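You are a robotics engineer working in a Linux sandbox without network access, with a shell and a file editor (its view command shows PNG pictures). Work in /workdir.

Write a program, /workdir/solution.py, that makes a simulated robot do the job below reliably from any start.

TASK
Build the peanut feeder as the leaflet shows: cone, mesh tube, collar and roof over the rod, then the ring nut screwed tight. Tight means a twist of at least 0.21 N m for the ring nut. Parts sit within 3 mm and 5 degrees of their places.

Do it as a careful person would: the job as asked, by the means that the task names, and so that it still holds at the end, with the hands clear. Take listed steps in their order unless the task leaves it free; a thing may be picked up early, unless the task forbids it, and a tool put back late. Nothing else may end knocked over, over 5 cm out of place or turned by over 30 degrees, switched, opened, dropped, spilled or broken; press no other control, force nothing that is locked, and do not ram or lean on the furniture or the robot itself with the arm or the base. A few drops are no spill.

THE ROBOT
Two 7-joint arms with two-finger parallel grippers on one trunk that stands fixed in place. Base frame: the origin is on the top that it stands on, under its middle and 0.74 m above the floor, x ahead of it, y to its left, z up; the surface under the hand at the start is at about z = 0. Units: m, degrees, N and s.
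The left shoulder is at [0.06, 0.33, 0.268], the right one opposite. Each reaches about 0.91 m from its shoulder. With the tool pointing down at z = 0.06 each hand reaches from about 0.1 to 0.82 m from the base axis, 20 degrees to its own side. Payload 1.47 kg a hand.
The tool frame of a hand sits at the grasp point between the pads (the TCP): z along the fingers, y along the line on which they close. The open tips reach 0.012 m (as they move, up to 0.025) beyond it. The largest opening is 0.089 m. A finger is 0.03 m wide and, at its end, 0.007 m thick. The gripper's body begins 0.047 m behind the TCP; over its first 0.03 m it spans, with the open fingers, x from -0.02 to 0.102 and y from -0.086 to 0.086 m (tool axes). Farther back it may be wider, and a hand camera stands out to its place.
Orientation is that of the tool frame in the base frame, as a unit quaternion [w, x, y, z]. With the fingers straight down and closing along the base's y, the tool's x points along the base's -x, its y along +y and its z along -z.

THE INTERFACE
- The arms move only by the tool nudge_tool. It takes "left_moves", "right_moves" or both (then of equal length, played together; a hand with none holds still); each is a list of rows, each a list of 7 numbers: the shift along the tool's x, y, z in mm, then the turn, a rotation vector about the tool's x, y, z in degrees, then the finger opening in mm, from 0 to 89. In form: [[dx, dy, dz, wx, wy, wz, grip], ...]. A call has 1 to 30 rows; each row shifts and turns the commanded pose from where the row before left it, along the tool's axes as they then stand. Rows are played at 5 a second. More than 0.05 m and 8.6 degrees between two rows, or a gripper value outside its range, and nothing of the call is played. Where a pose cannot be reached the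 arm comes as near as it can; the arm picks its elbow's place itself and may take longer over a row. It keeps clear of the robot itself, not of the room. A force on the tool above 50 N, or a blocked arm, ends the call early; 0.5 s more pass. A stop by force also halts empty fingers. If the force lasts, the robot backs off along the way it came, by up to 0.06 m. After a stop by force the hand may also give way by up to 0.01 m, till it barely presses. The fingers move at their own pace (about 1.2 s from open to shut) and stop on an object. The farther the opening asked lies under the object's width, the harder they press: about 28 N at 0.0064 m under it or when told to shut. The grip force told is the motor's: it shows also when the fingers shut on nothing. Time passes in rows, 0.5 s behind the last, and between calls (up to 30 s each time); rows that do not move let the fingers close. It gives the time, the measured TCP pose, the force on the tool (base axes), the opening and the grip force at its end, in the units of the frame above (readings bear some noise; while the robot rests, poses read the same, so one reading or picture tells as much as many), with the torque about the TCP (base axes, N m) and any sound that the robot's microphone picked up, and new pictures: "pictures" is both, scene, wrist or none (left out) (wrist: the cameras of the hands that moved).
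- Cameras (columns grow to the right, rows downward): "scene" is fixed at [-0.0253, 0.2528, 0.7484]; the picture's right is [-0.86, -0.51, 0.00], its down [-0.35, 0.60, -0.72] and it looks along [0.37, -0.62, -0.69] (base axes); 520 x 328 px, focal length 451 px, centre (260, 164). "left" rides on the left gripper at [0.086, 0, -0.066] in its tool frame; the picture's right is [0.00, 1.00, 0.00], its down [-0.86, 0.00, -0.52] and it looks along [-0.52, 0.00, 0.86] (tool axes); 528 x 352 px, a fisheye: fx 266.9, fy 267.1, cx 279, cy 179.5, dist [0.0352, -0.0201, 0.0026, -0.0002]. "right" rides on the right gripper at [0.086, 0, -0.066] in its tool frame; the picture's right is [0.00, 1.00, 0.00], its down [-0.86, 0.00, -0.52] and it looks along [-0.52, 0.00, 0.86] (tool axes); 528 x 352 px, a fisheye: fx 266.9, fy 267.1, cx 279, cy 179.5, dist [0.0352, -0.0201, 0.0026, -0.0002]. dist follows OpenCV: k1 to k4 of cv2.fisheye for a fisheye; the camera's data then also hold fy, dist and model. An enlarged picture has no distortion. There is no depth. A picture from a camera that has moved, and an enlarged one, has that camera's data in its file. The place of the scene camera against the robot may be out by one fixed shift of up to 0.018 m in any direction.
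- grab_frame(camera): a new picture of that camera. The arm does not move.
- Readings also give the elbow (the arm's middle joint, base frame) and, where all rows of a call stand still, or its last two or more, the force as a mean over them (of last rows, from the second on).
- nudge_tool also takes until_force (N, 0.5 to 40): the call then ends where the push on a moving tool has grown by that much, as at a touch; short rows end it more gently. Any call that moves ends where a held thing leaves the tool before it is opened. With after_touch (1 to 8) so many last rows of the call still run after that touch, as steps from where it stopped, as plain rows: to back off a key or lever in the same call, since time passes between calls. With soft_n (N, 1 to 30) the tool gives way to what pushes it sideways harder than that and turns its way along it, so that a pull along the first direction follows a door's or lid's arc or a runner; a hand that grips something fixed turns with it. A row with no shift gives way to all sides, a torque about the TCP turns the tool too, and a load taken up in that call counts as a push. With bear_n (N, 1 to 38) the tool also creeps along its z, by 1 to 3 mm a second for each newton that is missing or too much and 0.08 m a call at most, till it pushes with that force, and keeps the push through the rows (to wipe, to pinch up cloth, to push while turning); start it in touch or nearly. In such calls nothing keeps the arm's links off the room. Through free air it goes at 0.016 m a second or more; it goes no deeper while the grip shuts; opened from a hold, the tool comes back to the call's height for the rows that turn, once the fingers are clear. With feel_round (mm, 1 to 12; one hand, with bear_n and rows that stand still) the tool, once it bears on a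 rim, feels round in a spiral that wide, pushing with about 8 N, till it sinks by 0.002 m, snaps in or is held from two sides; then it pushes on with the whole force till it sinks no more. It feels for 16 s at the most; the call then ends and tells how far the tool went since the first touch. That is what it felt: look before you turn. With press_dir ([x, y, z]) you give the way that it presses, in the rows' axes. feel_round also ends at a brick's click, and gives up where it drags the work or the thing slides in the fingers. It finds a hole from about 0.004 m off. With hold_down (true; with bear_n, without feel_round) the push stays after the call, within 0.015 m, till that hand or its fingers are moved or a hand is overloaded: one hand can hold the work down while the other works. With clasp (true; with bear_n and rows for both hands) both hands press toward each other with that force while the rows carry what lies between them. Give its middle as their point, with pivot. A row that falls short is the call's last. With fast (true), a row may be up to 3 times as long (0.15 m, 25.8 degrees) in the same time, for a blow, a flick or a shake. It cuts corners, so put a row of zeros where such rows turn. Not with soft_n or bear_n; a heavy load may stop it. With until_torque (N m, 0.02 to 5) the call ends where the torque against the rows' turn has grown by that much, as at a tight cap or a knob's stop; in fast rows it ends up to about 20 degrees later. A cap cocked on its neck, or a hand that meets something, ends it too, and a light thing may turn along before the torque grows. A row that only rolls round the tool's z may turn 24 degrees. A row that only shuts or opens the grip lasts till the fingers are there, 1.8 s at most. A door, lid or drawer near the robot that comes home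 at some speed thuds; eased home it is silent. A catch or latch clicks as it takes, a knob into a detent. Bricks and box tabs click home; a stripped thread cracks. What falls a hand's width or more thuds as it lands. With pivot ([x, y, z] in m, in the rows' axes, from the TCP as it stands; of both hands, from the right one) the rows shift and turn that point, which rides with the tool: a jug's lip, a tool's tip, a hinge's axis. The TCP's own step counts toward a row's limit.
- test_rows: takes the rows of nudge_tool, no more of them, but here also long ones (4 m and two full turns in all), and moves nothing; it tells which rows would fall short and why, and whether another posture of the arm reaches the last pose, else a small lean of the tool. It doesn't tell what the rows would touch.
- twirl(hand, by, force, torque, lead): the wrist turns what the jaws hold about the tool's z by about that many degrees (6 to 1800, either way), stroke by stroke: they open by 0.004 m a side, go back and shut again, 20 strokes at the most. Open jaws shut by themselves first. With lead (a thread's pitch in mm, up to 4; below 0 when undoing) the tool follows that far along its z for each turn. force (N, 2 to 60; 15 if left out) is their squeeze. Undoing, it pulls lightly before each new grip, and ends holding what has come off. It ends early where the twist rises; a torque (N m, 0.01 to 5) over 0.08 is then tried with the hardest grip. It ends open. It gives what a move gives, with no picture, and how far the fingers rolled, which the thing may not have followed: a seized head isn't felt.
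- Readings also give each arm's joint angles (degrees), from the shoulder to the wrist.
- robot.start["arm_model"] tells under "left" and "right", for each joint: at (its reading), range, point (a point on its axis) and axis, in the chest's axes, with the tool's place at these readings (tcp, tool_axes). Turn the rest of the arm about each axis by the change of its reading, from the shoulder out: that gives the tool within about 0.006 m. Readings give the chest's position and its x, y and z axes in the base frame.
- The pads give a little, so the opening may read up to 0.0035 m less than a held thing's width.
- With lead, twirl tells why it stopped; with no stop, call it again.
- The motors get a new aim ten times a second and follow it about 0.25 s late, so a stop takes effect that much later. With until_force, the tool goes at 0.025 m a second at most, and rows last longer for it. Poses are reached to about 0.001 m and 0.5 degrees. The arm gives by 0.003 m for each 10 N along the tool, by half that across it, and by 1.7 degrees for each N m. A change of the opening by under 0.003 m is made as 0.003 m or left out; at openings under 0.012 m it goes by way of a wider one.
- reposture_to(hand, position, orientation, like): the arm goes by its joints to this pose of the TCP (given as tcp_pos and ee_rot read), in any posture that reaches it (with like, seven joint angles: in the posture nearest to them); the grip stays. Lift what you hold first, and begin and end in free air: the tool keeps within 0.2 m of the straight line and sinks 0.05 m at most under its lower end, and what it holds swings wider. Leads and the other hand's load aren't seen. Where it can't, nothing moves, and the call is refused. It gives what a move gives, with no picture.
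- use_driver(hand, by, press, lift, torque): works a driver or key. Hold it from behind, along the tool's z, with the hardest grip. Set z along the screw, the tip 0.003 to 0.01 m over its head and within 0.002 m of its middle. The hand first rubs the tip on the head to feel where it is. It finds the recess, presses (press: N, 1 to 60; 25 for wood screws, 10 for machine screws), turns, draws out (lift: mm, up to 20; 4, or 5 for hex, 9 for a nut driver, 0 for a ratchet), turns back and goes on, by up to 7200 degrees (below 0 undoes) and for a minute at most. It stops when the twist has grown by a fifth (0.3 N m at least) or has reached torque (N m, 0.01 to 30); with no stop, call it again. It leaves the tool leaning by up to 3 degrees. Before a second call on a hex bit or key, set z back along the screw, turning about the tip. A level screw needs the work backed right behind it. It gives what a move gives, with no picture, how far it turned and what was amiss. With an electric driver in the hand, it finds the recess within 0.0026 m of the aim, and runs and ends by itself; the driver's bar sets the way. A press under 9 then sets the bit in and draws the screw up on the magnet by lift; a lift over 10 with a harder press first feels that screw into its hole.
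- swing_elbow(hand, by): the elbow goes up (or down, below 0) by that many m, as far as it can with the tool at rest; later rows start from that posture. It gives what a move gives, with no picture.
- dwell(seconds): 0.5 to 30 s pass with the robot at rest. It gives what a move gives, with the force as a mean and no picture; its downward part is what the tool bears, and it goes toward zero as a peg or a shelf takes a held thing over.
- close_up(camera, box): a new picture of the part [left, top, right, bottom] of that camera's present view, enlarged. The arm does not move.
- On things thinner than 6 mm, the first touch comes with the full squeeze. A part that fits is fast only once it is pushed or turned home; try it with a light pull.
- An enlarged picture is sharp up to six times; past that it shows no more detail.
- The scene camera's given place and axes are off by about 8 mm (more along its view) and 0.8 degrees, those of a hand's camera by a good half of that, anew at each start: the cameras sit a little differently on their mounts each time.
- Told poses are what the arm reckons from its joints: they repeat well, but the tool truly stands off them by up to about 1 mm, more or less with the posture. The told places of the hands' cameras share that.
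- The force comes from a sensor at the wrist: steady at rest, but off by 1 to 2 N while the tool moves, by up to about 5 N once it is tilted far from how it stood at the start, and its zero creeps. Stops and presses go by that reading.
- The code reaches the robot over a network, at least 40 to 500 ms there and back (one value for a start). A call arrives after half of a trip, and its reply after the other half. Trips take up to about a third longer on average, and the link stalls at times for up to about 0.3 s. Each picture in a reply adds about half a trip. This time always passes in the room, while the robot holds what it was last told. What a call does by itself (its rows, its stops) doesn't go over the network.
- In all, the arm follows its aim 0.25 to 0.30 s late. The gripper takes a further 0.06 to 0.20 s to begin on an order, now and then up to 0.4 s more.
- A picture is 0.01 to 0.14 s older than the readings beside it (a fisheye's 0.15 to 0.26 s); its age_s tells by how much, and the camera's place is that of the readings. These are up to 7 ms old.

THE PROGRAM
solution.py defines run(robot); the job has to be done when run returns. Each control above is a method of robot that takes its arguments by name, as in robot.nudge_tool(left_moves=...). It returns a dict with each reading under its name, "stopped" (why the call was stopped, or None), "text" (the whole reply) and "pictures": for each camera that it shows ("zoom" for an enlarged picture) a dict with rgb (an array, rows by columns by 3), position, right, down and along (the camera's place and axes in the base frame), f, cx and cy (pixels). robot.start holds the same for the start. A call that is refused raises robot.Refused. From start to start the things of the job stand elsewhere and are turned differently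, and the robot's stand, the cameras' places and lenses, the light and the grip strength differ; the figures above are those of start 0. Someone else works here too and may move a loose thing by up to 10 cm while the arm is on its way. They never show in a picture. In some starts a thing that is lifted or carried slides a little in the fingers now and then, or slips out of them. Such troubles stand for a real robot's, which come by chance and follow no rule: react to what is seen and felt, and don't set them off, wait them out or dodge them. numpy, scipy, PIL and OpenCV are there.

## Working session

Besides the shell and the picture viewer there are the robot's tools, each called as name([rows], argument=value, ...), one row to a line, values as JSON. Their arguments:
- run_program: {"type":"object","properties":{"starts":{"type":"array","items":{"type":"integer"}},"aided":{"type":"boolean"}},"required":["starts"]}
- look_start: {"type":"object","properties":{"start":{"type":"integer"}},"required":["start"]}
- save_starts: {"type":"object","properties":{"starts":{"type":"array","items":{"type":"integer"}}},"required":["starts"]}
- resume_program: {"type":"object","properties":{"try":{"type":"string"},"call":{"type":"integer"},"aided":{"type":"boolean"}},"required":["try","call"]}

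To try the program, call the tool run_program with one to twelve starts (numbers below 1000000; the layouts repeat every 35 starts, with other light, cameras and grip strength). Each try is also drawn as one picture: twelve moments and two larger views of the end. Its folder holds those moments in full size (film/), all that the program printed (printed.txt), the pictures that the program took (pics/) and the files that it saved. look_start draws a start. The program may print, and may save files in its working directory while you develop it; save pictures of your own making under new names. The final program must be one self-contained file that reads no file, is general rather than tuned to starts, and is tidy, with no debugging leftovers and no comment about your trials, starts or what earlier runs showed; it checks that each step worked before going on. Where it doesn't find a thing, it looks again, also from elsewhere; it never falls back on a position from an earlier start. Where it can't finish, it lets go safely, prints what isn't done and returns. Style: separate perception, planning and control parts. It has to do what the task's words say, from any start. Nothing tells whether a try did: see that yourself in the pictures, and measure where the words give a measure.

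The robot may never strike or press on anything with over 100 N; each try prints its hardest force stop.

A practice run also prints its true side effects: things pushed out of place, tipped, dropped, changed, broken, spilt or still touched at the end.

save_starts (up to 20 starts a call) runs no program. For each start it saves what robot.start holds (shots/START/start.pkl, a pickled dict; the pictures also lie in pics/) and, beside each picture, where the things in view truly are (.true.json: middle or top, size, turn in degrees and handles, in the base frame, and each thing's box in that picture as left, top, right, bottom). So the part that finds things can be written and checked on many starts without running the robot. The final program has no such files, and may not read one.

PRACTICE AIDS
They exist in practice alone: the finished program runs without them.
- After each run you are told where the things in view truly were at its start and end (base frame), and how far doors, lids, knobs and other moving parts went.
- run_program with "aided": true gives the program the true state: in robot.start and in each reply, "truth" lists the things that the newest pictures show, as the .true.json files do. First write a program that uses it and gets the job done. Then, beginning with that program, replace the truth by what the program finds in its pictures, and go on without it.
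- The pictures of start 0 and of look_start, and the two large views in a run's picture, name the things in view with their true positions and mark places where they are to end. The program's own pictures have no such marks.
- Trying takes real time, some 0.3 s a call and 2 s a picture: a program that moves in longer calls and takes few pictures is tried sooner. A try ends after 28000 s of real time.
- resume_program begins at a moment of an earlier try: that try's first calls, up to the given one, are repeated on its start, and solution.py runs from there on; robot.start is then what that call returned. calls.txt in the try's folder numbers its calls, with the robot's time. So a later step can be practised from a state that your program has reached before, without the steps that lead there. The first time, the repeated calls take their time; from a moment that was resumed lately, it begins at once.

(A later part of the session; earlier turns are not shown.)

```bash
cd /workdir && cat src/35_table.py src/40_search.py src/50_arm.py src/55_room.py
```

```text
# ----------------------------------------------------------------------------------------------
# Perception: the table and what stands round it
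# ----------------------------------------------------------------------------------------------

CELL = 0.005
GRID_X, GRID_Y = np.arange(-0.1, 0.9, CELL), np.arange(-1.1, 0.5, CELL)
GRID = np.stack(np.broadcast_arrays(GRID_X[:, None], GRID_Y[None], 0.0), axis=-1)


def from_above(pictures, material):
    """Per picture, maps of the table's plane: where it shows the material, and where it shows at all."""
    uvs = [picture.project(GRID) for picture in pictures]
    seen = np.array([picture.sample(picture.free, uv) for picture, uv in zip(pictures, uvs)])
    return seen * np.array([p.sample(p.material(material), uv) for p, uv in zip(pictures, uvs)]), seen


def table_edge(wood, seen, positions, plausible):
    """Where the wood begins along the maps' second axis, or None."""
    amount, share = wood.sum(axis=0) * CELL, wood.sum(axis=0) / (seen.sum(axis=0) + 0.2)
    before = np.repeat([1 / 6, 0], 6)
    rise = np.correlate(amount, before[::-1] - before, "same") * (1 - np.correlate(share, before, "same")) ** 2
    best = np.argmax(rise * plausible)
    return positions[best - 1:best + 1].mean() if rise[best] > 0.04 else None


def right_edge(pictures):
    wood, seen = (m.max(axis=0)[(GRID_X > 0) & (GRID_X < 0.55)] for m in from_above(pictures, "wood"))
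    return table_edge(wood, seen, GRID_Y, (GRID_Y < -0.4) & (GRID_Y > -1.05))


def bare_table(pictures):
    """The map of the largest patch of wood."""
    wood = (from_above(pictures, "wood")[0].max(axis=0) > 0.6).astype(np.uint8)
    _, patches, sizes, _ = cv2.connectedComponentsWithStats(cv2.morphologyEx(wood, cv2.MORPH_OPEN, np.ones((3, 3))))
    return patches == 1 + np.argmax(sizes[1:, cv2.CC_STAT_AREA])


def front_edge(bare):
    return GRID_X[np.flatnonzero(bare.sum(axis=1) * CELL > 0.04)[-1]]


@dataclass
class Leaflet:
    """A standing leaflet: `foot` is the middle of its lower edge, with x pointing into it."""
    foot: Frame
    half_width: float = 0.215
    HEIGHT, SLOPE = 0.27, np.radians(25)

    def distance(self, points):
        x, y, z = np.moveaxis(self.foot.inner(points), -1, 0)
        gaps = np.stack([z * np.sin(self.SLOPE) - x * np.cos(self.SLOPE), np.abs(y) - self.half_width, z - self.HEIGHT])
        return np.linalg.norm(np.maximum(gaps, 0), axis=0) + np.minimum(gaps.max(axis=0), 0)


def find_leaflets(pictures, front):
    """Leaflets show as a straight edge with wood before it and paper behind it."""
    wood = from_above(pictures, "wood")[0].max(axis=0)
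    paper = from_above(pictures, "paper")[0].max(axis=0) * (1 - wood)
    edge = np.roll(wood, 2, axis=0) * np.roll(cv2.dilate(paper, np.ones((3, 1))), -2, axis=0)
    edge *= ramp(np.roll(cv2.blur(wood, (1, 16)), -9, axis=0), 0.5, 0.2)
    edge *= ((GRID_X > 0.3) & (GRID_X < front - 0.04))[:, None]
    turns, reach = np.arange(-16, 17), int(Leaflet.half_width / CELL)
    line = np.zeros((2 * reach + 1, 2 * reach + 1), np.float32)
    line[reach] = 1 / len(line)
    scores, leaflets = [], []
    for angle in turns:
        turned = cv2.warpAffine(line, cv2.getRotationMatrix2D((reach, reach), float(angle), 1), line.shape)
        shown, crossed = (cv2.filter2D(m, -1, turned, borderType=cv2.BORDER_CONSTANT)
                          for m in (edge, np.roll(wood, -4, axis=0)))
        scores.append((shown > 0.2) * (shown - crossed))
    scores = np.array(scores)
    while scores.max() > 0.15:
        k, i, j = np.unravel_index(scores.argmax(), scores.shape)
        leaflets.append(Leaflet(Frame(GRID[i, j] - [CELL, 0, 0], turn(turns[k] * UP))))
        scores[:, :, np.abs(GRID_Y - GRID_Y[j]) < 1.8 * Leaflet.half_width] = 0
    return leaflets


# ----------------------------------------------------------------------------------------------
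# Perception: spotting parts on the table
# ----------------------------------------------------------------------------------------------

def shares(picture, points, materials):
    """For each row of points: the share that is in view, and the shares of those that show each material."""
    uv = picture.project(points)
    seen = picture.sample(picture.free, uv)
    return [seen.mean(axis=1)] + [(seen * picture.sample(picture.material(name), uv)).sum(axis=1) / (seen.sum(axis=1) + 1e-6)
                                  for name in materials]


def spot(picture, layers, spots, tilts):
    """Scored places for a thing above the `spots`, best first: it has its colour, and wood round it."""
    shape = layers[0][0]
    inside = np.vstack([layer.skin(-0.003, 12) + height * UP for layer, height in layers if layer is not ROD])
    directions = circle(1.0, UP, 24) + np.resize([0.02, -0.02], 24)[:, None] * UP
    found = []
    for tilt in tilts:
        core = shape.lying(tilt, 0).outer(inside)
        skin = shape.lying(tilt, 0).outer(shape.skin())
        halo = skin[np.argmax(directions @ skin.T, axis=1)] + 0.007 * directions
        likely = spots[shares(picture, spots[:, None] + core[::5], [shape.material])[1] > 0.1]
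        for yaw in range(0, 360, 15) if tilt % 180 or shape is NUT else [0]:
            R = turn(yaw * UP)
            seen, wood, own = shares(picture, likely[:, None] + core @ R.T, ["wood", shape.material])
            seen_round, wood_round = shares(picture, likely[:, None] + halo @ R.T, ["wood"])
            score = (1 - wood) * ramp(own, 0.05, 0.25 if shape is DISH else 0.7) * wood_round
            score *= ramp(np.minimum(seen, seen_round), 0.2, 0.75)
            found.append(np.column_stack([score, likely, np.tile([tilt, yaw], (len(likely), 1))]))
    found = np.vstack(found)
    while len(found):
        score, *middle, tilt, yaw = found[np.argmax(found[:, 0])]
        yield score, shape.lying(tilt, yaw).shifted(middle)
        found = found[np.linalg.norm(found[:, 1:4] - middle, axis=1) > shape.reach]


def best_turned(picture, shape, place):
    """The place turned about its axis, and shifted a little, so that the shape covers most of its colour."""
    places = [place @ Frame(np.array([x, y, 0]), turn(yaw * UP))
              for yaw in range(0, 180, 10) for x, y in itertools.product((-0.002, 0, 0.002), repeat=2)]
    points = np.array([p.outer(shape.skin(-0.0015)) for p in places])
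    return places[np.argmax(shares(picture, points, [shape.material])[1])]


# ----------------------------------------------------------------------------------------------
# Planning: the arm
#
# A pose is [x, y, z, yaw, lean]: the grasp point, the side on which the camera stands, and how
# far the hand leans over to that side. The fingers always close along a level line.
# ----------------------------------------------------------------------------------------------

def tool_axes(yaw, lean):
    yaw, lean = np.broadcast_arrays(np.radians(yaw), np.radians(lean))
    side = np.stack([np.cos(yaw), np.sin(yaw), 0 * yaw], axis=-1)
    c, s = np.cos(lean)[..., None], np.sin(lean)[..., None]
    return np.stack([c * side - s * UP, np.cross(side, UP), -s * side - c * UP], axis=-1)


def tool_frame(pose):
    return Frame(np.array(pose[:3]), tool_axes(pose[3], pose[4]))


def pose_with(tool_point, at, yaw, lean):
    """The pose(s) in which a point given in tool axes lies at `at`."""
    p = at - (tool_axes(yaw, lean) @ np.asarray(tool_point)[..., None])[..., 0]
    return np.concatenate([p, np.stack(np.broadcast_arrays(yaw, lean, p[..., 0])[:2], axis=-1)], axis=-1)


def raised(pose, by):
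    return pose + np.multiply.outer(by, [0, 0, 1, 0, 0])


def drawn_back(pose, by):
    """The pose(s) moved back along the fingers."""
    back = np.array(pose, float)
    back[..., :3] -= np.asarray(by)[..., None] * tool_axes(back[..., 3], back[..., 4])[..., 2]
    return back


# Each link as a chain of points with a radius: the right arm with all joints at zero, from its foot.
LINKS = [
    (1, 0.050, [(0, 0, 0.268), (0, 0.08, 0.268)]),
    (2, 0.045, [(0, 0.08, 0.3), (0, 0.08, 0.37), (0, 0, 0.39), (0, 0, 0.47)]),
    (3, 0.048, [(0, 0, 0.47), (0.0525, 0, 0.561)]),
    (4, 0.045, [(0.0525, 0, 0.561), (0.0525, -0.085, 0.561), (-0.025, -0.085, 0.65), (-0.025, 0, 0.66),
                (-0.025, 0, 0.74)]),
    (5, 0.034, [(-0.025, 0, 0.74), (-0.025, -0.075, 0.82), (-0.025, -0.075, 0.9035)]),
    (6, 0.044, [(-0.025, -0.06, 0.9035), (-0.025, 0, 0.9035), (-0.101, 0, 0.88), (-0.101, 0, 0.98)]),
]


class ArmModel:
    """Kinematics of one arm, for many postures at once (joint angles in radians)."""

    def __init__(self, start, side):
        model, chest = start["arm_model"][side], np.array(start["chest position"])
        self.limits = np.radians(model["range"])
        self.points, self.axes = model["point"] + chest, unit(np.array(model["axis"], float))
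        self.tool = Frame(model["tcp"] + chest, Rotation.from_matrix(np.transpose(model["tool_axes"])).as_matrix())
        R, t = (a[0] for a in self.links(-np.radians([model["at"]])))
        self.points = np.einsum("jab,jb->ja", R[:7], self.points) + t[:7]
        self.axes = np.einsum("jab,jb->ja", R[:7], self.axes)
        self.tool = Frame(t[7], R[7]) @ self.tool
        self.foot = self.points[0] * [1, 1, 0]
        self.shoulder_height = self.points[1, 2]
        spheres = [(link, radius, *p) for link, radius, chain in LINKS for a, b in zip(chain, chain[1:])
                   for p in np.linspace(a, b, int(np.linalg.norm(np.subtract(a, b)) / 0.04) + 2)]
        spheres = np.unique(np.round(spheres, 4), axis=0)
        self.sphere_links, self.sphere_radii = spheres[:, 0].astype(int), spheres[:, 1]
        self.sphere_middles = spheres[:, 2:] + self.foot

    def links(self, q):
        """Rotation and shift of each link from where it is with all joints at zero."""
        R, t = [np.tile(np.eye(3), (len(q), 1, 1))], [np.zeros((len(q), 3))]
        for point, axis, angle in zip(self.points, self.axes, q.T):
            K = np.cross(np.eye(3), axis)
            joint = np.eye(3) + np.multiply.outer(np.sin(angle), K) + np.multiply.outer(1 - np.cos(angle), K @ K)
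            t.append(t[-1] + (R[-1] @ (point - joint @ point)[..., None])[..., 0])
            R.append(R[-1] @ joint)
        return np.stack(R, axis=1), np.stack(t, axis=1)

    def follow(self, q, poses, rounds=3, elbow=None):
        """The least joint motion that takes the tool to the poses, and by how much it falls short.

        With `elbow`, the elbow is also put that far to the left of the plane of shoulder and wrist.
        """
        wanted = tool_axes(poses[:, 3], poses[:, 4])
        for _ in range(rounds):
            R, t = self.links(q)
            p = R[:, 7] @ self.tool.p + t[:, 7]
            twist = 0.5 * np.cross(R[:, 7] @ self.tool.R, wanted, axis=1).sum(axis=2)
            error = np.hstack([poses[:, :3] - p, twist])
            short = np.linalg.norm(error * [1, 1, 1, 0.2, 0.2, 0.2], axis=1)
            axes = np.einsum("njab,jb->nja", R[:, :7], self.axes)
            joints = np.einsum("njab,jb->nja", R[:, :7], self.points) + t[:, :7]
            Jt = np.concatenate([np.cross(axes, p[:, None] - joints), axes], axis=2)
            if elbow is not None:
                left = unit(np.cross(UP, joints[:, 5] - self.foot))
                slope = np.einsum("nja,na->nj", np.cross(axes, joints[:, 3:4] - joints), left) * (np.arange(7) < 3)
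                Jt = np.concatenate([Jt, slope[..., None]], axis=2)
                error = np.column_stack([error, elbow - self.elbow_offset(q)])
            step = Jt @ np.linalg.solve(Jt.transpose(0, 2, 1) @ Jt + 2e-5 * np.eye(error.shape[1]), error[..., None])
            q = q + np.clip(step[..., 0], -0.4, 0.4)
        return q, short

    def elbow_offset(self, q):
        R, t = self.links(q)
        elbow, wrist = (R[:, j] @ self.points[j] + t[:, j] - self.foot for j in (3, 5))
        return np.sum(elbow * unit(np.cross(UP, wrist)), axis=1)

    def swivels(self, q, poses, elbow):
        """Postures on the way from `q` to those with the same poses and the elbow at another offset."""
        for offset in np.linspace(self.elbow_offset(q), elbow, 9)[1:]:
            q = self.follow(q, poses, elbow=offset)[0]
            yield q

    def at_rest(self, azimuth):
        """Postures with the elbow up and the hand pointing down, and their poses."""
        q = np.tile(np.radians([0, -10, 0, 120, 0, 70, 0]), (len(azimuth), 1))
        q[:, 0] = np.radians(azimuth)
        R, t = self.links(q)
        return q, np.column_stack([R[:, 7] @ self.tool.p + t[:, 7], azimuth, 0 * azimuth])

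    def joint_room(self, q):
        """Degrees left to the nearest joint limit."""
        return np.degrees(np.minimum(q - self.limits[:, 0], self.limits[:, 1] - q).min(axis=1))

    def spheres(self, q):
        R, t = self.links(q)
        return np.einsum("nsab,sb->nsa", R[:, self.sphere_links], self.sphere_middles) + t[:, self.sphere_links]

    def polar(self, poses):
        out = np.array(poses, float)
        offset = out[..., :3] - self.foot
        out[..., 0], out[..., 1] = np.hypot(offset[..., 0], offset[..., 1]), bearing(offset)
        return out

    def cartesian(self, polar):
        out = np.array(polar, float)
        angle = np.radians(polar[..., 1])
        out[..., 0] = self.foot[0] + polar[..., 0] * np.cos(angle)
        out[..., 1] = self.foot[1] + polar[..., 0] * np.sin(angle)
        return out

    def between(self, a, b, share):
        """Poses on the way from `a` to `b` that swings round the arm's foot."""
        return self.cartesian((1 - share) * self.polar(a) + share * self.polar(b))


# ----------------------------------------------------------------------------------------------
# Planning: what is in the way
# ----------------------------------------------------------------------------------------------

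LEFT_PARKED = np.array([0.35, 0.33, 0.36, 200.0, 0.0])
ELBOW_OFFSETS = (0.0, 0.1, -0.1, 0.2, -0.2, 0.27)
TIGHT, BLOCKED = 3.0, 100.0


def segment_distance(points, a, b):
    a, b = np.asarray(a, float), np.asarray(b, float)
    share = np.clip((points - a) @ (b - a) / ((b - a) @ (b - a)), 0, 1)
    return np.linalg.norm(points - a - share[..., None] * (b - a), axis=-1)


def cylinder_distance(points, foot, radius, height):
    out = np.hypot(points[..., 0] - foot[0], points[..., 1] - foot[1]) - radius
    above = points[..., 2] - height
    return np.hypot(np.maximum(out, 0), np.maximum(above, 0)) + np.minimum(np.maximum(out, above), 0)


@dataclass
class Room:
    """What is known of the surroundings.

    `places` holds the dish and the loose parts; `stack` lists what rides on the dish, with heights.
    """
    right_wall: float
    front_wall: float
    leaflets: list = field(default_factory=list)
    bare: np.ndarray = None
    places: dict = field(default_factory=dict)
    stack: list = field(default_factory=lambda: [(DISH, 0.0), (ROD, 0.0)])

    def layers(self, shape):
        return self.stack if shape is DISH else [(shape, 0.0)]

    def bodies(self, without=None):
        return [(layer, place @ Frame(height * UP)) for shape, place in self.places.items() if shape is not without
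                for layer, height in self.layers(shape)]

    def furniture_distance(self, points):
        x, y = points[..., 0], points[..., 1]
        door_frame = 0.04 * ramp(x, 0.0, -0.06)
        camera_pole = segment_distance(points, (-0.01, 0, 0), (-0.2, 0, 0.7)) - 0.06
        left_arm = segment_distance(points, (0.0, 0.36, 0.4), LEFT_PARKED[:3] + 0.1 * UP) - 0.14
        return np.min([y - self.right_wall - door_frame, self.front_wall - x, camera_pole, left_arm]
                      + [leaflet.distance(points) for leaflet in self.leaflets], axis=0)

    def parts_distance(self, points, shapes):
        """Distance to the nearest of these things, up to 0.08."""
        distance = np.full(points.shape[:-1], 0.08)
        for shape in set(shapes) & set(self.places):
            for layer, height in self.layers(shape):
                local = self.places[shape].inner(points) - height * UP
                near = np.linalg.norm(local - layer.middle, axis=-1) < layer.reach + 0.08
                distance[near] = np.minimum(distance[near], layer.distance(local[near]))
        return distance

    def spots_for(self, shape):
        """Points of the table where a part may be, given the furniture and the other parts."""
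        spots = GRID[(GRID[..., 0] > -0.03) & (GRID[..., 1] < 0.25)]
        spots = spots[(spots[:, 0] < self.front_wall) & (spots[:, 1] > self.right_wall)]
        for other, place in self.places.items():
            if other is not shape:
                gap = np.linalg.norm((spots - place.outer(other.middle))[:, :2], axis=1)
                spots = spots[gap > 0.8 * max(other.radius, shape.radius)]
        return spots

    def clearings(self, foot):
        """Points of bare table within easy reach of an arm, the roomiest first."""
        space = cv2.distanceTransform(self.bare.astype(np.uint8), cv2.DIST_L2, 3)[::6, ::6].ravel() * CELL
        spots = GRID[::6, ::6].reshape(-1, 3)
        space = np.min([space, self.parts_distance(spots + 0.01 * UP, self.places),
                        self.furniture_distance(spots) - 0.06], axis=0)
        space -= 0.5 * np.maximum(np.abs(np.linalg.norm(spots - foot, axis=1) - 0.31) - 0.05, 0)
        return spots[np.argsort(-space)[:4]]


@dataclass
class Load:
    """What the hand is like on a stretch: its opening, and what it holds and where (in tool axes)."""
    opening: float
    shape: Shape = None
    seat: Frame = None

    def spheres(self):
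        if self.shape is None:
            return np.zeros((0, 4))
        size = min(self.shape.radius, self.shape.height / 2)
        middles = [(self.shape.radius - size) * heading(angle) + z * UP for angle in range(0, 360, 45)
                   for z in np.linspace(size, self.shape.height - size, 3)]
        middles = self.seat.outer(np.unique(np.round(middles, 4), axis=0))
        return np.column_stack([middles, np.full(len(middles), 1.15 * size)])

    @property
    def upright_lean(self):
        """The hand's lean at which the held part stands upright."""
        return np.degrees(np.arctan2(-self.seat.R[0, 2], -self.seat.R[2, 2]))

    def passing_height(self, lean):
        """The height of the grasp point at which hand and load pass above the rod."""
        spheres = np.vstack([hand_spheres(self.opening), self.spheres()])
        return ROD.height + (0.025 if self.shape else 0.012) - (spheres[:, :3] @ tool_axes(0.0, lean)[2] - spheres[:, 3]).min()


class Planner:
    """Chooses ways for the whole arm by playing many candidates on its model."""

    def __init__(self, arm, room):
        self.arm, self.room = arm, room

    def slacks(self, q, poses, load, touching=()):
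        """For each posture, the room to spare on several counts (below 0: too tight).

        The pads and the load may meet the things in `touching`.
        """
        arm, room = self.arm, self.room
        local = np.vstack([hand_spheres(load.opening), load.spheres()])
        hand = np.einsum("nab,sb->nsa", tool_axes(poses[:, 3], poses[:, 4]), local[:, :3]) + poses[:, None, :3]
        links = arm.spheres(q)
        outer, inner = arm.sphere_links >= 5, arm.sphere_links <= 2
        front = np.concatenate([hand, links[:, outer]], axis=1)
        radii = np.concatenate([local[:, 3], arm.sphere_radii[outer]])
        body = np.ones(len(radii), bool)
        body[:PAD_SPHERES] = body[len(local) - len(load.spheres()):len(local)] = False
        column = np.minimum(cylinder_distance(front, arm.foot, 0.048, arm.shoulder_height),
                            cylinder_distance(front, arm.foot, 0.066, 0.012))
        upper_arm = np.linalg.norm(front[:, PAD_SPHERES:, None] - links[:, None, inner], axis=-1)
        upper_arm -= radii[PAD_SPHERES:, None] + arm.sphere_radii[inner]
        return {
            "arm and furniture": (room.furniture_distance(links) - arm.sphere_radii).min(axis=1) - 0.01,
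            "hand and furniture": (room.furniture_distance(hand) - local[:, 3]).min(axis=1) - 0.005,
            "hand and parts": 2 * ((room.parts_distance(front, set(room.places) - set(touching)) - radii).min(axis=1) - 0.003),
            "hand and its work": 8 * (room.parts_distance(front[:, body], touching) - radii[body]).min(axis=1),
            "hand and table": 3 * ((front[:, body, 2] - radii[body]).min(axis=1) - 0.002),
            "hand and column": (column - radii).min(axis=1) - 0.005,
            "hand and upper arm": upper_arm.min(axis=(1, 2)),
            "joints": 0.003 * (arm.joint_room(q) - 3),
        }

    def play(self, q, ways, load, touching=()):
        """Follow ways (candidate, corner, pose) from `q`: the end postures and the least slack on each."""
        q = np.array(np.broadcast_to(q, (len(ways), 7)))
        least = np.ones(len(ways))
        for a, b in zip(ways.transpose(1, 0, 2), ways.transpose(1, 0, 2)[1:]):
            size = np.abs(self.arm.polar(b) - self.arm.polar(a)) / [0.05, 15, 0.05, 18, 15]
            steps = np.maximum(np.ceil(size.max(axis=1)), 1)
            for step in range(1, int(steps.max()) + 1):
                i = np.flatnonzero((step <= steps) & (least > -0.03))
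                if len(i):
                    poses = self.arm.between(a[i], b[i], step / steps[i, None])
                    q[i], short = self.arm.follow(q[i], poses)
                    slack = np.min(list(self.slacks(q[i], poses, load, touching).values()), axis=0)
                    least[i] = np.minimum(least[i], np.where(short < 0.004, slack, -1.0))
        return q, least

    def rate(self, stretches, load, touching=()):
        """The cost of each stretch of corners; if all are tight, other elbow places are tried."""
        first = self.arm.polar(stretches[:, 0])
        stretches = np.concatenate([stretches[:, :1], stretches], axis=1)
        stretches[..., 3] -= (first[:, 3] - first[:, 1] - wrap(first[:, 3] - first[:, 1]))[:, None]
        q, rest = self.arm.at_rest(first[:, 1])
        for share in np.linspace(0, 1, 9)[1:]:
            q, _ = self.arm.follow(q, self.arm.between(rest, stretches[:, 0], share), rounds=2)
        costs = tightness(self.play(q, stretches, load, touching)[1])
        for elbow in ELBOW_OFFSETS if costs.min() > TIGHT else ():
            swivelled = self.arm.follow(q, stretches[:, 0], rounds=8, elbow=elbow)[0]
            costs = np.minimum(costs, 1 + tightness(self.play(swivelled, stretches, load, touching)[1]))
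        return costs

    def ways(self, start, goal, load):
        """Candidate corners from `start` to `goal` that pass above everything on the table."""
        a, b = self.arm.polar(start), self.arm.polar(goal)
        b[3] = b[1] + wrap(b[3] - b[1])
        yaws = [b[3]] if abs(b[3] - b[1]) < 150 else [b[3], b[3] - 360 * np.sign(b[3] - b[1])]
        for yaw, radius, extra, timing in itertools.product(yaws, (None, 0.24, 0.32, 0.4), (0.0, 0.08), (0, 1, 2)):
            b[3] = yaw
            first, second = a.copy(), b.copy()
            if timing == 1:
                first[3:] = a[1] + b[3] - b[1], b[4]
            if timing == 2:
                second[3:] = b[1] + a[3] - a[1], a[4]
            for corner in (first, second):
                corner[0] = radius or corner[0]
                corner[2] = max(corner[2], max(load.passing_height(lean) for lean in np.linspace(a[4], b[4], 4)) + extra)
            yield self.arm.cartesian(np.array([a, raised(a, max(load.passing_height(a[4]) - a[2], 0)), first, second, b]))

    def route(self, q, start, stretches, costs, load, touching=()):
        """The best safe route to the beginning of one of the stretches.

        Returns postures that first swing the elbow (often none), the corners, and the stretch's number.
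        """
        options = [(way, stretches[i] + [0, 0, 0, way[-1, 3] - stretches[i, 0, 3], 0], i)
                   for i in np.argsort(costs)[:6] for way in self.ways(start, stretches[i, 0], load)]
        ways, stretches, numbers = map(np.array, zip(*options))
        change = np.abs(np.diff(ways, axis=1))
        seconds = np.maximum(np.linalg.norm(change[..., :3], axis=-1) / 0.17, np.linalg.norm(change[..., 3:], axis=-1) / 35)
        best = BLOCKED, None
        for elbow in (None, *ELBOW_OFFSETS):
            swing, extra = [], 0.0
            if elbow is not None:
                swing = np.vstack(list(self.arm.swivels(q[None], start[None], elbow)))
                extra = 1 + tightness(min(s.min() for s in self.slacks(swing, np.tile(start, (len(swing), 1)), load).values()))
            if extra < BLOCKED:
                arrived, on_way = self.play(swing[-1] if len(swing) else q, ways, load)
                tight = tightness(on_way) + 0.5 * tightness(self.play(arrived, stretches, load, touching)[1])
                total = costs[numbers] + tight + extra + 0.05 * seconds.sum(axis=1)
                i = np.argmin(total)
                if total[i] < best[0]:
                    best = total[i], (swing, ways[i, 1:], numbers[i])
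                if tight[i] < TIGHT and total[i] < costs.min() + 2 * TIGHT:
                    break
        if best[1] is None:
            raise NoWay("no safe way for the arm")
        return best[1]

    def way_up(self, q, start, load, touching):
        """Corners that take the hand from the table to passing height: straight up, or along the fingers."""
        clear = raised(start, 0.02)
        height = max(load.passing_height(start[4]) - clear[2], 0)
        slopes = np.tan(np.radians(np.clip(start[4], -50, 50))) * np.array([0, 0.5, 1])
        ways = np.array([[start, clear, raised(clear, height) + [*(slope * height * heading(start[3])), 0, 0]] for slope in slopes])
        q = self.arm.follow(q[None], clear[None])[0]
        return ways[np.argmin(tightness(self.play(q, ways[:, 1:], load, touching)[1]) + [0, 0.2, 0.4]), 1:]


def tightness(slack):
    """The cost of having little room to spare."""
    return 4 * ramp(slack, 0.04, 0.0) ** 2 + (slack <= 0) * (3 - slack) * BLOCKED
```

```bash
cd /workdir && cat src/60_grips.py src/70_hand.py src/75_eyes.py src/77_scout.py
```

```text
# ----------------------------------------------------------------------------------------------
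# Planning: how to take a part and bring it to the rod
# ----------------------------------------------------------------------------------------------

YAWS = np.arange(-180.0, 180.0, 15.0)
PAD_HALF_WIDTH = 0.015
RELEASE = 0.016
CLEAR_OF_RING = 0.04
STROKE = 90.0
DETOUR = 12.0


@dataclass
class Grip:
    """A way to take a part: the hand's yaw against the part's x axis, and its lean.

    An `endwise` grip takes the lying nut by its two ends; it only serves to move it elsewhere.
    """
    part: Part
    twist: float
    lean: float
    endwise: bool = False

    @property
    def width(self):
        return self.part.height if self.endwise else self.part.width

    @property
    def opening(self):
        return self.width + (0.013 if self.part is NUT else 0.02)

    def pose(self, place):
        """Where the shut fingers hold the part, their low corners just clear of what is under them."""
        part, sine, cosine = self.part, abs(np.sin(np.radians(self.lean))), np.cos(np.radians(self.lean))
        contact = place.outer(part.hold * UP)
        if self.endwise:
            contact = place.outer(part.middle) * [1, 1, 0] + 0.003 * UP
        if place.tilt < 45 and part is not NUT:
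            insets = np.linspace(PAD_HALF_WIDTH, 0.003, 13)
            corners = np.column_stack([insets * cosine, np.full(13, part.width / 2 + 0.001), part.hold - insets * sine])
            depth, inset = 0.0, insets[np.argmax(part.distance(corners) > 0.0009)]
        else:
            overlap = min(contact[2] - 0.0005, 0.014)
            depth = 0.68 * overlap
            inset = min(PAD_HALF_WIDTH, (overlap - depth * cosine) / (sine + 1e-6))
        on_pad = [np.sign(self.lean) * (PAD_HALF_WIDTH - inset), 0, finger_reach(self.width) - depth]
        return pose_with(on_pad, contact, bearing(place.R[:, 0]) + self.twist, self.lean)

    def load(self, place):
        return Load(self.opening, self.part, tool_frame(self.pose(place)).inverse() @ place)


def possible_grips(part, place):
    """Families of grips; in each the part sits alike in the hand."""
    if place.tilt < 45 and part is not NUT:
        return [[Grip(part, twist, lean) for twist in YAWS] for lean in (-30, -15, 0, 10, 20, 28, 35, 42, 50)]
    families = [[Grip(part, twist, lean)] for twist in (-90, 90) for lean in (-45, -35, -25, -15, -8, 0, 8, 15, 25, 35, 45)]
    if part is NUT and place.tilt > 45:
        families += [[Grip(part, twist, lean, True)] for twist in (0, 180) for lean in (-45, -30, -15, 0, 15, 30, 45)]
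    return families


def approaches(poses, load):
    """Stretches that come from above everything, along the fingers, to the poses."""
    back = [(load.passing_height(pose[4]) - pose[2]) / np.cos(np.radians(pose[4])) for pose in poses]
    return np.stack([drawn_back(poses, np.maximum(back, 0.06)), poses], axis=1)


def descents(load, at, yaws, lean):
    """Stretches that bring the held part's foot straight down to a point."""
    poses = pose_with(load.seat.p, at, yaws, lean)
    return np.stack([raised(poses, np.maximum(load.passing_height(lean) - poses[:, 2], 0.025)), poses], axis=1)


def threadings(planner, load):
    """Stretches that bring the held part upright down the rod to its seat, and their costs."""
    seat = planner.room.places[DISH].outer(load.shape.seat * UP)
    stretches = descents(load, seat, YAWS, load.upright_lean)
    opened = Load(load.shape.width + RELEASE, load.shape, load.seat)
    return stretches, planner.rate(stretches, opened, [DISH])


def grip_choices(planner, part):
    """Grips on a part with their approaches and costs; those that do not reach the rod cost `DETOUR` more."""
    place, choices = planner.room.places[part], []
    for family in possible_grips(part, place):
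        load = family[0].load(place)
        stretches = approaches(np.array([grip.pose(place) for grip in family]), Load(load.opening))
        costs = planner.rate(stretches, Load(load.opening), [part])
        onward = DETOUR
        if costs.min() < BLOCKED and not family[0].endwise:
            onward = min(threadings(planner, load)[1].min(), DETOUR)
        if place.tilt < 45:
            costs += abs(family[0].lean - part.lean) / 12
        else:
            costs += abs(abs(family[0].lean) - part.lean) / 10 + 2 * (load.upright_lean > 0) + 2 * family[0].endwise
        choices += zip(family, stretches, costs + onward)
    grips, stretches, costs = zip(*choices)
    return grips, np.array(stretches), np.array(costs)


def layings(planner, load, lean):
    """Stretches that set the held part down in a clearing, turned so that it is easy to take again."""
    rest = Frame(np.zeros(3), tool_axes(0.0, lean) @ load.seat.R)
    foot = -(rest.R @ load.shape.middle) * [1, 1, 0] - (load.shape.skin() @ rest.R[2]).min() * UP
    stretches, costs = [], []
    for rank, clearing in enumerate(planner.room.clearings(planner.arm.foot)):
        stretches.append(descents(load, clearing + np.array([turn(yaw * UP) @ foot for yaw in YAWS]), YAWS, lean))
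        astray = wrap(bearing(rest.R[:, 2]) + YAWS - bearing(clearing - planner.arm.foot))
        costs.append(0.3 * rank + (rest.tilt > 45) * np.abs(astray) / 30)
    stretches = np.concatenate(stretches)
    return stretches, np.concatenate(costs) + planner.rate(stretches, load)


def screwing_pose(feeder, yaw, foot_height):
    """The hand above the nut, its fingertips just clear of the nut's body."""
    return pose_with([0, 0, finger_reach(0.005)], feeder.outer((foot_height + NUT.profile[-1, 1] + 0.002) * UP), yaw, 0.0)


def strokes(planner):
    """Stretches that come down over the nut and turn through one stroke, and their costs."""
    poses = screwing_pose(planner.room.places[DISH], YAWS, NUT.seat)
    stretches = np.stack([raised(poses, 0.06), poses, poses - [0, 0, 0, STROKE, 0]], axis=1)
    return stretches, planner.rate(stretches, Load(CLEAR_OF_RING), [DISH])


def viewpoints(planner, camera, load, point, yaw, lean, distance, above_axis):
    """Poses that show a point `above_axis` degrees up in the picture; they cost more the less they are as wished."""
    turns, leans, nearer = np.array(list(itertools.product(
        range(-180, 180, 20), (0, -12, 12, -25, 25, -45), (0, 0.06, -0.05, -0.1)))).T
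    ray = turn([above_axis, 0, 0])[:, 2]
    poses = pose_with(camera.outer(np.outer(distance - nearer, ray)), point, yaw + turns, lean + leans)
    high = poses[:, 2] > [load.passing_height(angle) for angle in poses[:, 4]]
    costs = np.abs(turns) / 50 + np.abs(leans) / 15 + np.abs(nearer) * 8
    return poses[high, None], costs[high] + planner.rate(poses[high, None], load)


# ----------------------------------------------------------------------------------------------
# Control
# ----------------------------------------------------------------------------------------------

IDLE_OPENING = 0.014
PRESS = 25.0
TIGHT_TWIST = 0.32


class Hand:
    """One arm's readings and moves."""

    def __init__(self, robot, side, arm):
        self.robot, self.side, self.arm = robot, side, arm
        self.pose = np.array([0, 0, 0, -180.0 if side == "right" else 180.0, 0])
        self.note(robot.start)
        self.asked_opening = min(self.opening, 0.089)
        self.held = None

    @property
    def load(self):
        return self.held or Load(self.asked_opening)

    def note(self, reply):
        def read(name):
            return np.array(reply[f"{self.side}_{name}"], float)

        self.reply = reply
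        self.frame = Frame(read("tcp_pos"), Rotation.from_quat(np.roll(read("ee_rot"), -1)).as_matrix())
        R = self.frame.R
        yaw = self.pose[3] + wrap(bearing(R[:, 1]) + 90 - self.pose[3])
        self.pose = np.array([*self.frame.p, yaw, np.degrees(np.arctan2(-R[2, 0], -R[2, 2]))])
        self.q = np.radians(read("joint angles"))
        self.force, self.torque = read("contact_force"), read("ft_torque")
        self.opening = float(read("grip_width"))
        return reply["stopped"]

    def rows(self, poses):
        rows, last = [], self.frame
        for frame in map(tool_frame, poses):
            step = last.inverse() @ frame
            spin = Rotation.from_matrix(step.R).as_rotvec(degrees=True)
            rows.append([*(1000 * step.p).tolist(), *spin.tolist(), 1000 * float(self.asked_opening)])
            last = frame
        return rows

    def send(self, rows, **options):
        return self.note(self.robot.nudge_tool(**{f"{self.side}_moves": rows}, **options))

    def follow(self, poses, **options):
        """Go through the poses; returns why the arm stopped early, or None."""
        for first in range(0, len(poses), 30):
            some = poses[first:first + 30]
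            rows = self.rows(some)
            self.pose[3] = some[len(some) // 2][3]
            stopped = self.send(rows, **options)
            if stopped:
                return stopped
        return None

    def steps(self, corners, shift=0.035, spin=7.0):
        """Poses from here through the corners, swinging round the arm's foot."""
        poses = [self.pose]
        for corner in corners:
            fine = self.arm.between(poses[-1], corner, np.linspace(0, 1, 21)[:, None])
            change = np.abs(np.diff(fine, axis=0)).max(axis=0) * 20
            count = int(max(np.linalg.norm(change[:3]) / shift, np.linalg.norm(change[3:]) / spin)) + 1
            poses += list(self.arm.between(poses[-1], corner, np.arange(1, count + 1)[:, None] / count))
        return poses[1:]

    def line(self, pose, shift=0.03, **options):
        """Go straight to a pose nearby."""
        change = pose - self.pose
        change[3] = wrap(change[3])
        count = int(max(np.linalg.norm(change[:3]) / shift, np.linalg.norm(change[3:]) / 7.0)) + 1
        return self.follow(np.linspace(self.pose, self.pose + change, count + 1)[1:], **options)

    def is_at(self, pose, within=0.004):
        return np.linalg.norm((pose - self.pose)[:3]) < within and np.abs(wrap((pose - self.pose)[3:])).max() < 2

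    def roll(self, angle, step, shift=(0, 0, 0), **options):
        """Turn about the fingers' direction, clockwise seen from behind."""
        count = max(int(np.ceil(abs(angle) / step)), 2)
        rows = np.tile([0, 0, 0, 0, 0, angle / count, 1000 * self.asked_opening], (count, 1))
        rows[0, :3] = 1000 * np.asarray(shift) @ self.frame.R
        return self.send(rows.tolist(), **options)

    def swing_through(self, postures):
        """Go through postures that share the present pose."""
        position, orientation = (self.reply[f"{self.side}_{name}"] for name in ("tcp_pos", "ee_rot"))
        for k, q in enumerate(postures, 1):
            if np.degrees(np.abs(q - self.q).max()) > (12 if k < len(postures) else 4):
                self.note(self.robot.reposture_to(hand=self.side, position=position, orientation=orientation,
                                                  like=np.degrees(q).tolist()))

    def set_fingers(self, opening):
        self.asked_opening = opening
        self.send([[0.0] * 6 + [1000 * float(opening)]])


class Eyes:
    """The hand's camera: takes pictures and keeps the correction of its mount."""

    def __init__(self, robot, hand):
        self.robot, self.hand = robot, hand
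        data = robot.start["pictures"][hand.side]
        self.wood = wood_colour(data["rgb"])
        self.mount = Frame(np.zeros(3))
        self.certainty = np.diag(np.repeat([0.006, np.radians(0.8)], 3) ** -2.0)
        self.first = self.develop(data)
        self.told_in_hand = hand.frame.inverse() @ self.first.told

    def develop(self, data):
        picture = Picture(data, self.mount, self.wood)
        margin = 0.0006 + 2 * np.sqrt(np.linalg.inv(self.certainty).diagonal()[:3].max())
        for box in finger_boxes(self.hand.opening, min(margin, 0.007)):
            picture.cover(self.hand.frame.outer(box))
        return picture

    @property
    def in_hand(self):
        return self.told_in_hand @ self.mount

    def picture(self):
        return self.develop(self.robot.grab_frame(camera=self.hand.side)["pictures"][self.hand.side])

    def close_up(self, bodies, margin):
        """An enlarged picture that takes in the bodies, given as (shape, place)."""
        lens = self.first.lens
        points = np.vstack([place.outer(shape.skin(margin)) for shape, place in bodies])
        uv = np.clip(lens.project((self.hand.frame @ self.in_hand).inner(points)), 0, lens.size)
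        size = np.clip(np.ptp(uv, axis=0).max(), 60, lens.size.min())
        corner = np.clip((uv.min(axis=0) + uv.max(axis=0) - size) / 2, 0, lens.size - size)
        reply = self.robot.close_up(camera=self.hand.side, box=[int(v) for v in (*corner, *(corner + size))])
        return self.develop(reply["pictures"]["zoom"])

    def fit(self, things, pictures, reach, obstacles=()):
        return Fit(things, pictures, self.mount, self.certainty, obstacles).run(reach)


class Scout:
    """Keeps the room's record of the parts up to date, from where the hand stands."""
    GOOD_MATCH = 0.4

    def __init__(self, eyes, room):
        self.eyes, self.hand, self.room = eyes, eyes.hand, room
        self.close_ups = {}

    def held(self):
        load = self.hand.held
        return [(load.shape, self.hand.frame @ load.seat)] if load else []

    def standing(self, shape, place, doubt):
        """A thing on the table, free to slide and turn."""
        upright = place.tilt < 45
        return Thing(self.room.layers(shape), place,
                     (doubt, doubt, 0.0007, 0.3, 0.3, 0.01) if upright and shape is not NUT else (doubt, doubt, 0.0007, 1, 1, 15),
                     measured=(DISH, ROD, ROOF) if shape is DISH else None)

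    def confirm(self, shape, place, doubt=0.006):
        """Measure a thing in a close-up, if it is about at `place`."""
        thing = self.standing(shape, place, doubt)
        picture = self.eyes.close_up(thing.bodies(), doubt + 0.004)
        self.eyes.fit([thing], [picture], doubt, self.room.bodies(without=shape) + self.held())
        if thing.match < self.GOOD_MATCH:
            return False
        self.room.places[shape], self.close_ups[shape] = thing.place, picture
        return True

    def look(self, tilts=1):
        """Take a picture, and find in it the parts that are missing or have been moved."""
        picture = self.eyes.picture()
        for shape, place in self.held():
            picture.cover(place.outer(shape.skin(0.002)))
        away = [shape for shape, _ in self.room.stack[1:] + self.held()]
        for shape in (s for s in (DISH, CONE, COLLAR, ROOF, TUBE, NUT) if s not in away):
            spots, known = self.room.spots_for(shape), self.room.places.get(shape)
            if known:
                middle = known.outer(shape.middle) * [1, 1, 0]
                gaps = np.linalg.norm(spots - middle, axis=1)
                here = spot(picture, self.room.layers(shape), spots[gaps < 0.012], [round(known.tilt)])
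                if next(here, [0])[0] > 0.3:
                    continue
                spots = spots[(gaps > 0.012) & (gaps < 0.14)]
            for score, place in itertools.islice(spot(picture, self.room.layers(shape), spots, shape.rests[:tilts]), 3):
                if score < (0.55 if known and shape is not TUBE else 0.4) or self.confirm(shape, place):
                    break
        return picture

    def calibrate(self, pictures):
        """Correct the camera's mount from close-ups of the dish taken from several sides."""
        dish = self.standing(DISH, self.room.places[DISH], 0.02)
        dish.doubt = (0.02, 0.02, 0.0003, 0.05, 0.05, 0.01)
        fit = self.eyes.fit([dish], pictures, 0.012, self.room.bodies(without=DISH))
        if dish.match < self.GOOD_MATCH:
            return False
        self.eyes.mount, self.eyes.certainty = fit.new_mount, fit.new_certainty
        for shape, picture in self.close_ups.items():
            old_camera, place = picture.camera, self.room.places[shape]
            new_camera = picture.told @ self.eyes.mount
            ray = new_camera.R @ old_camera.inner(place.p)
            thing = self.standing(shape, Frame(new_camera.p + ray * (place.p[2] - new_camera.p[2]) / ray[2], place.R), 0.004)
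            self.eyes.fit([thing], [picture], 0.003)
            self.room.places[shape] = thing.place
        return True

    def measure_in_hand(self, picture):
        """The held part as a fitted thing; it may have slid or swung between the pads."""
        load, frame = self.hand.held, self.hand.frame
        gripped = frame @ load.seat @ Frame(load.shape.hold * UP)
        sideways = 3 if load.shape is NUT else 1
        for drops, swings in (((0, 0.005, 0.01, 0.015), (-4, 4)), ((0, 0.006), range(-120, 121, 12))):
            guesses = [Thing([(load.shape, -load.shape.hold)], Frame(gripped.p - drop * UP, turn(swing * frame.R[:, 1]) @ gripped.R),
                             (0.003, 0.0005, 0.003, sideways, 4, sideways), frame.R)
                       for drop in drops for swing in swings]
            best = max(guesses, key=lambda guess: self.eyes.fit([guess], [picture], 0.006).score)
            if best.match > self.GOOD_MATCH:
                return best
        raise Trouble(f"the {load.shape.name} does not show in the hand as it should")

    def measure_over_rod(self):
        """Measure how the held part sits in the hand, and where the rod is."""
        load = self.hand.held
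        picture = self.eyes.close_up(self.held(), 0.035)
        part, feeder = self.measure_in_hand(picture), self.standing(DISH, self.room.places[DISH], 0.001)
        self.eyes.fit([part, feeder], [picture], 0.003)
        load.seat = self.hand.frame.inverse() @ part.bodies()[0][1]
        if feeder.match < 0.25:
            raise Trouble("the rod does not show where it should")
        self.room.places[DISH] = feeder.place

    def measure_on_feeder(self, part, height):
        """The place of a part that should be on the rod, or None if it does not show there."""
        feeder = self.standing(DISH, self.room.places[DISH], 0.004)
        feeder.layers = [layer for layer in feeder.layers if layer[0] is not part]
        seated, loose = [(part, feeder.place @ Frame(height * UP))], self.room.bodies(without=DISH)
        picture = self.eyes.close_up(seated + feeder.bodies(), 0.008)
        self.eyes.fit([feeder], [picture], 0.006, seated + loose)
        if feeder.match > self.GOOD_MATCH:
            self.room.places[DISH] = feeder.place
        top = Thing([(part, 0.0)], self.room.places[DISH] @ Frame(height * UP),
                    (0.004, 0.004, 0.0015, 2, 2, 15 if part is NUT else 0.01))
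        if part is NUT:
            picture = self.eyes.close_up(top.bodies(), 0.01)
            top.place = best_turned(picture, part, top.place)
        self.eyes.fit([top], [picture], 0.005, feeder.bodies()[1:] + loose)
        return top.place if top.match > 0.3 else None
```

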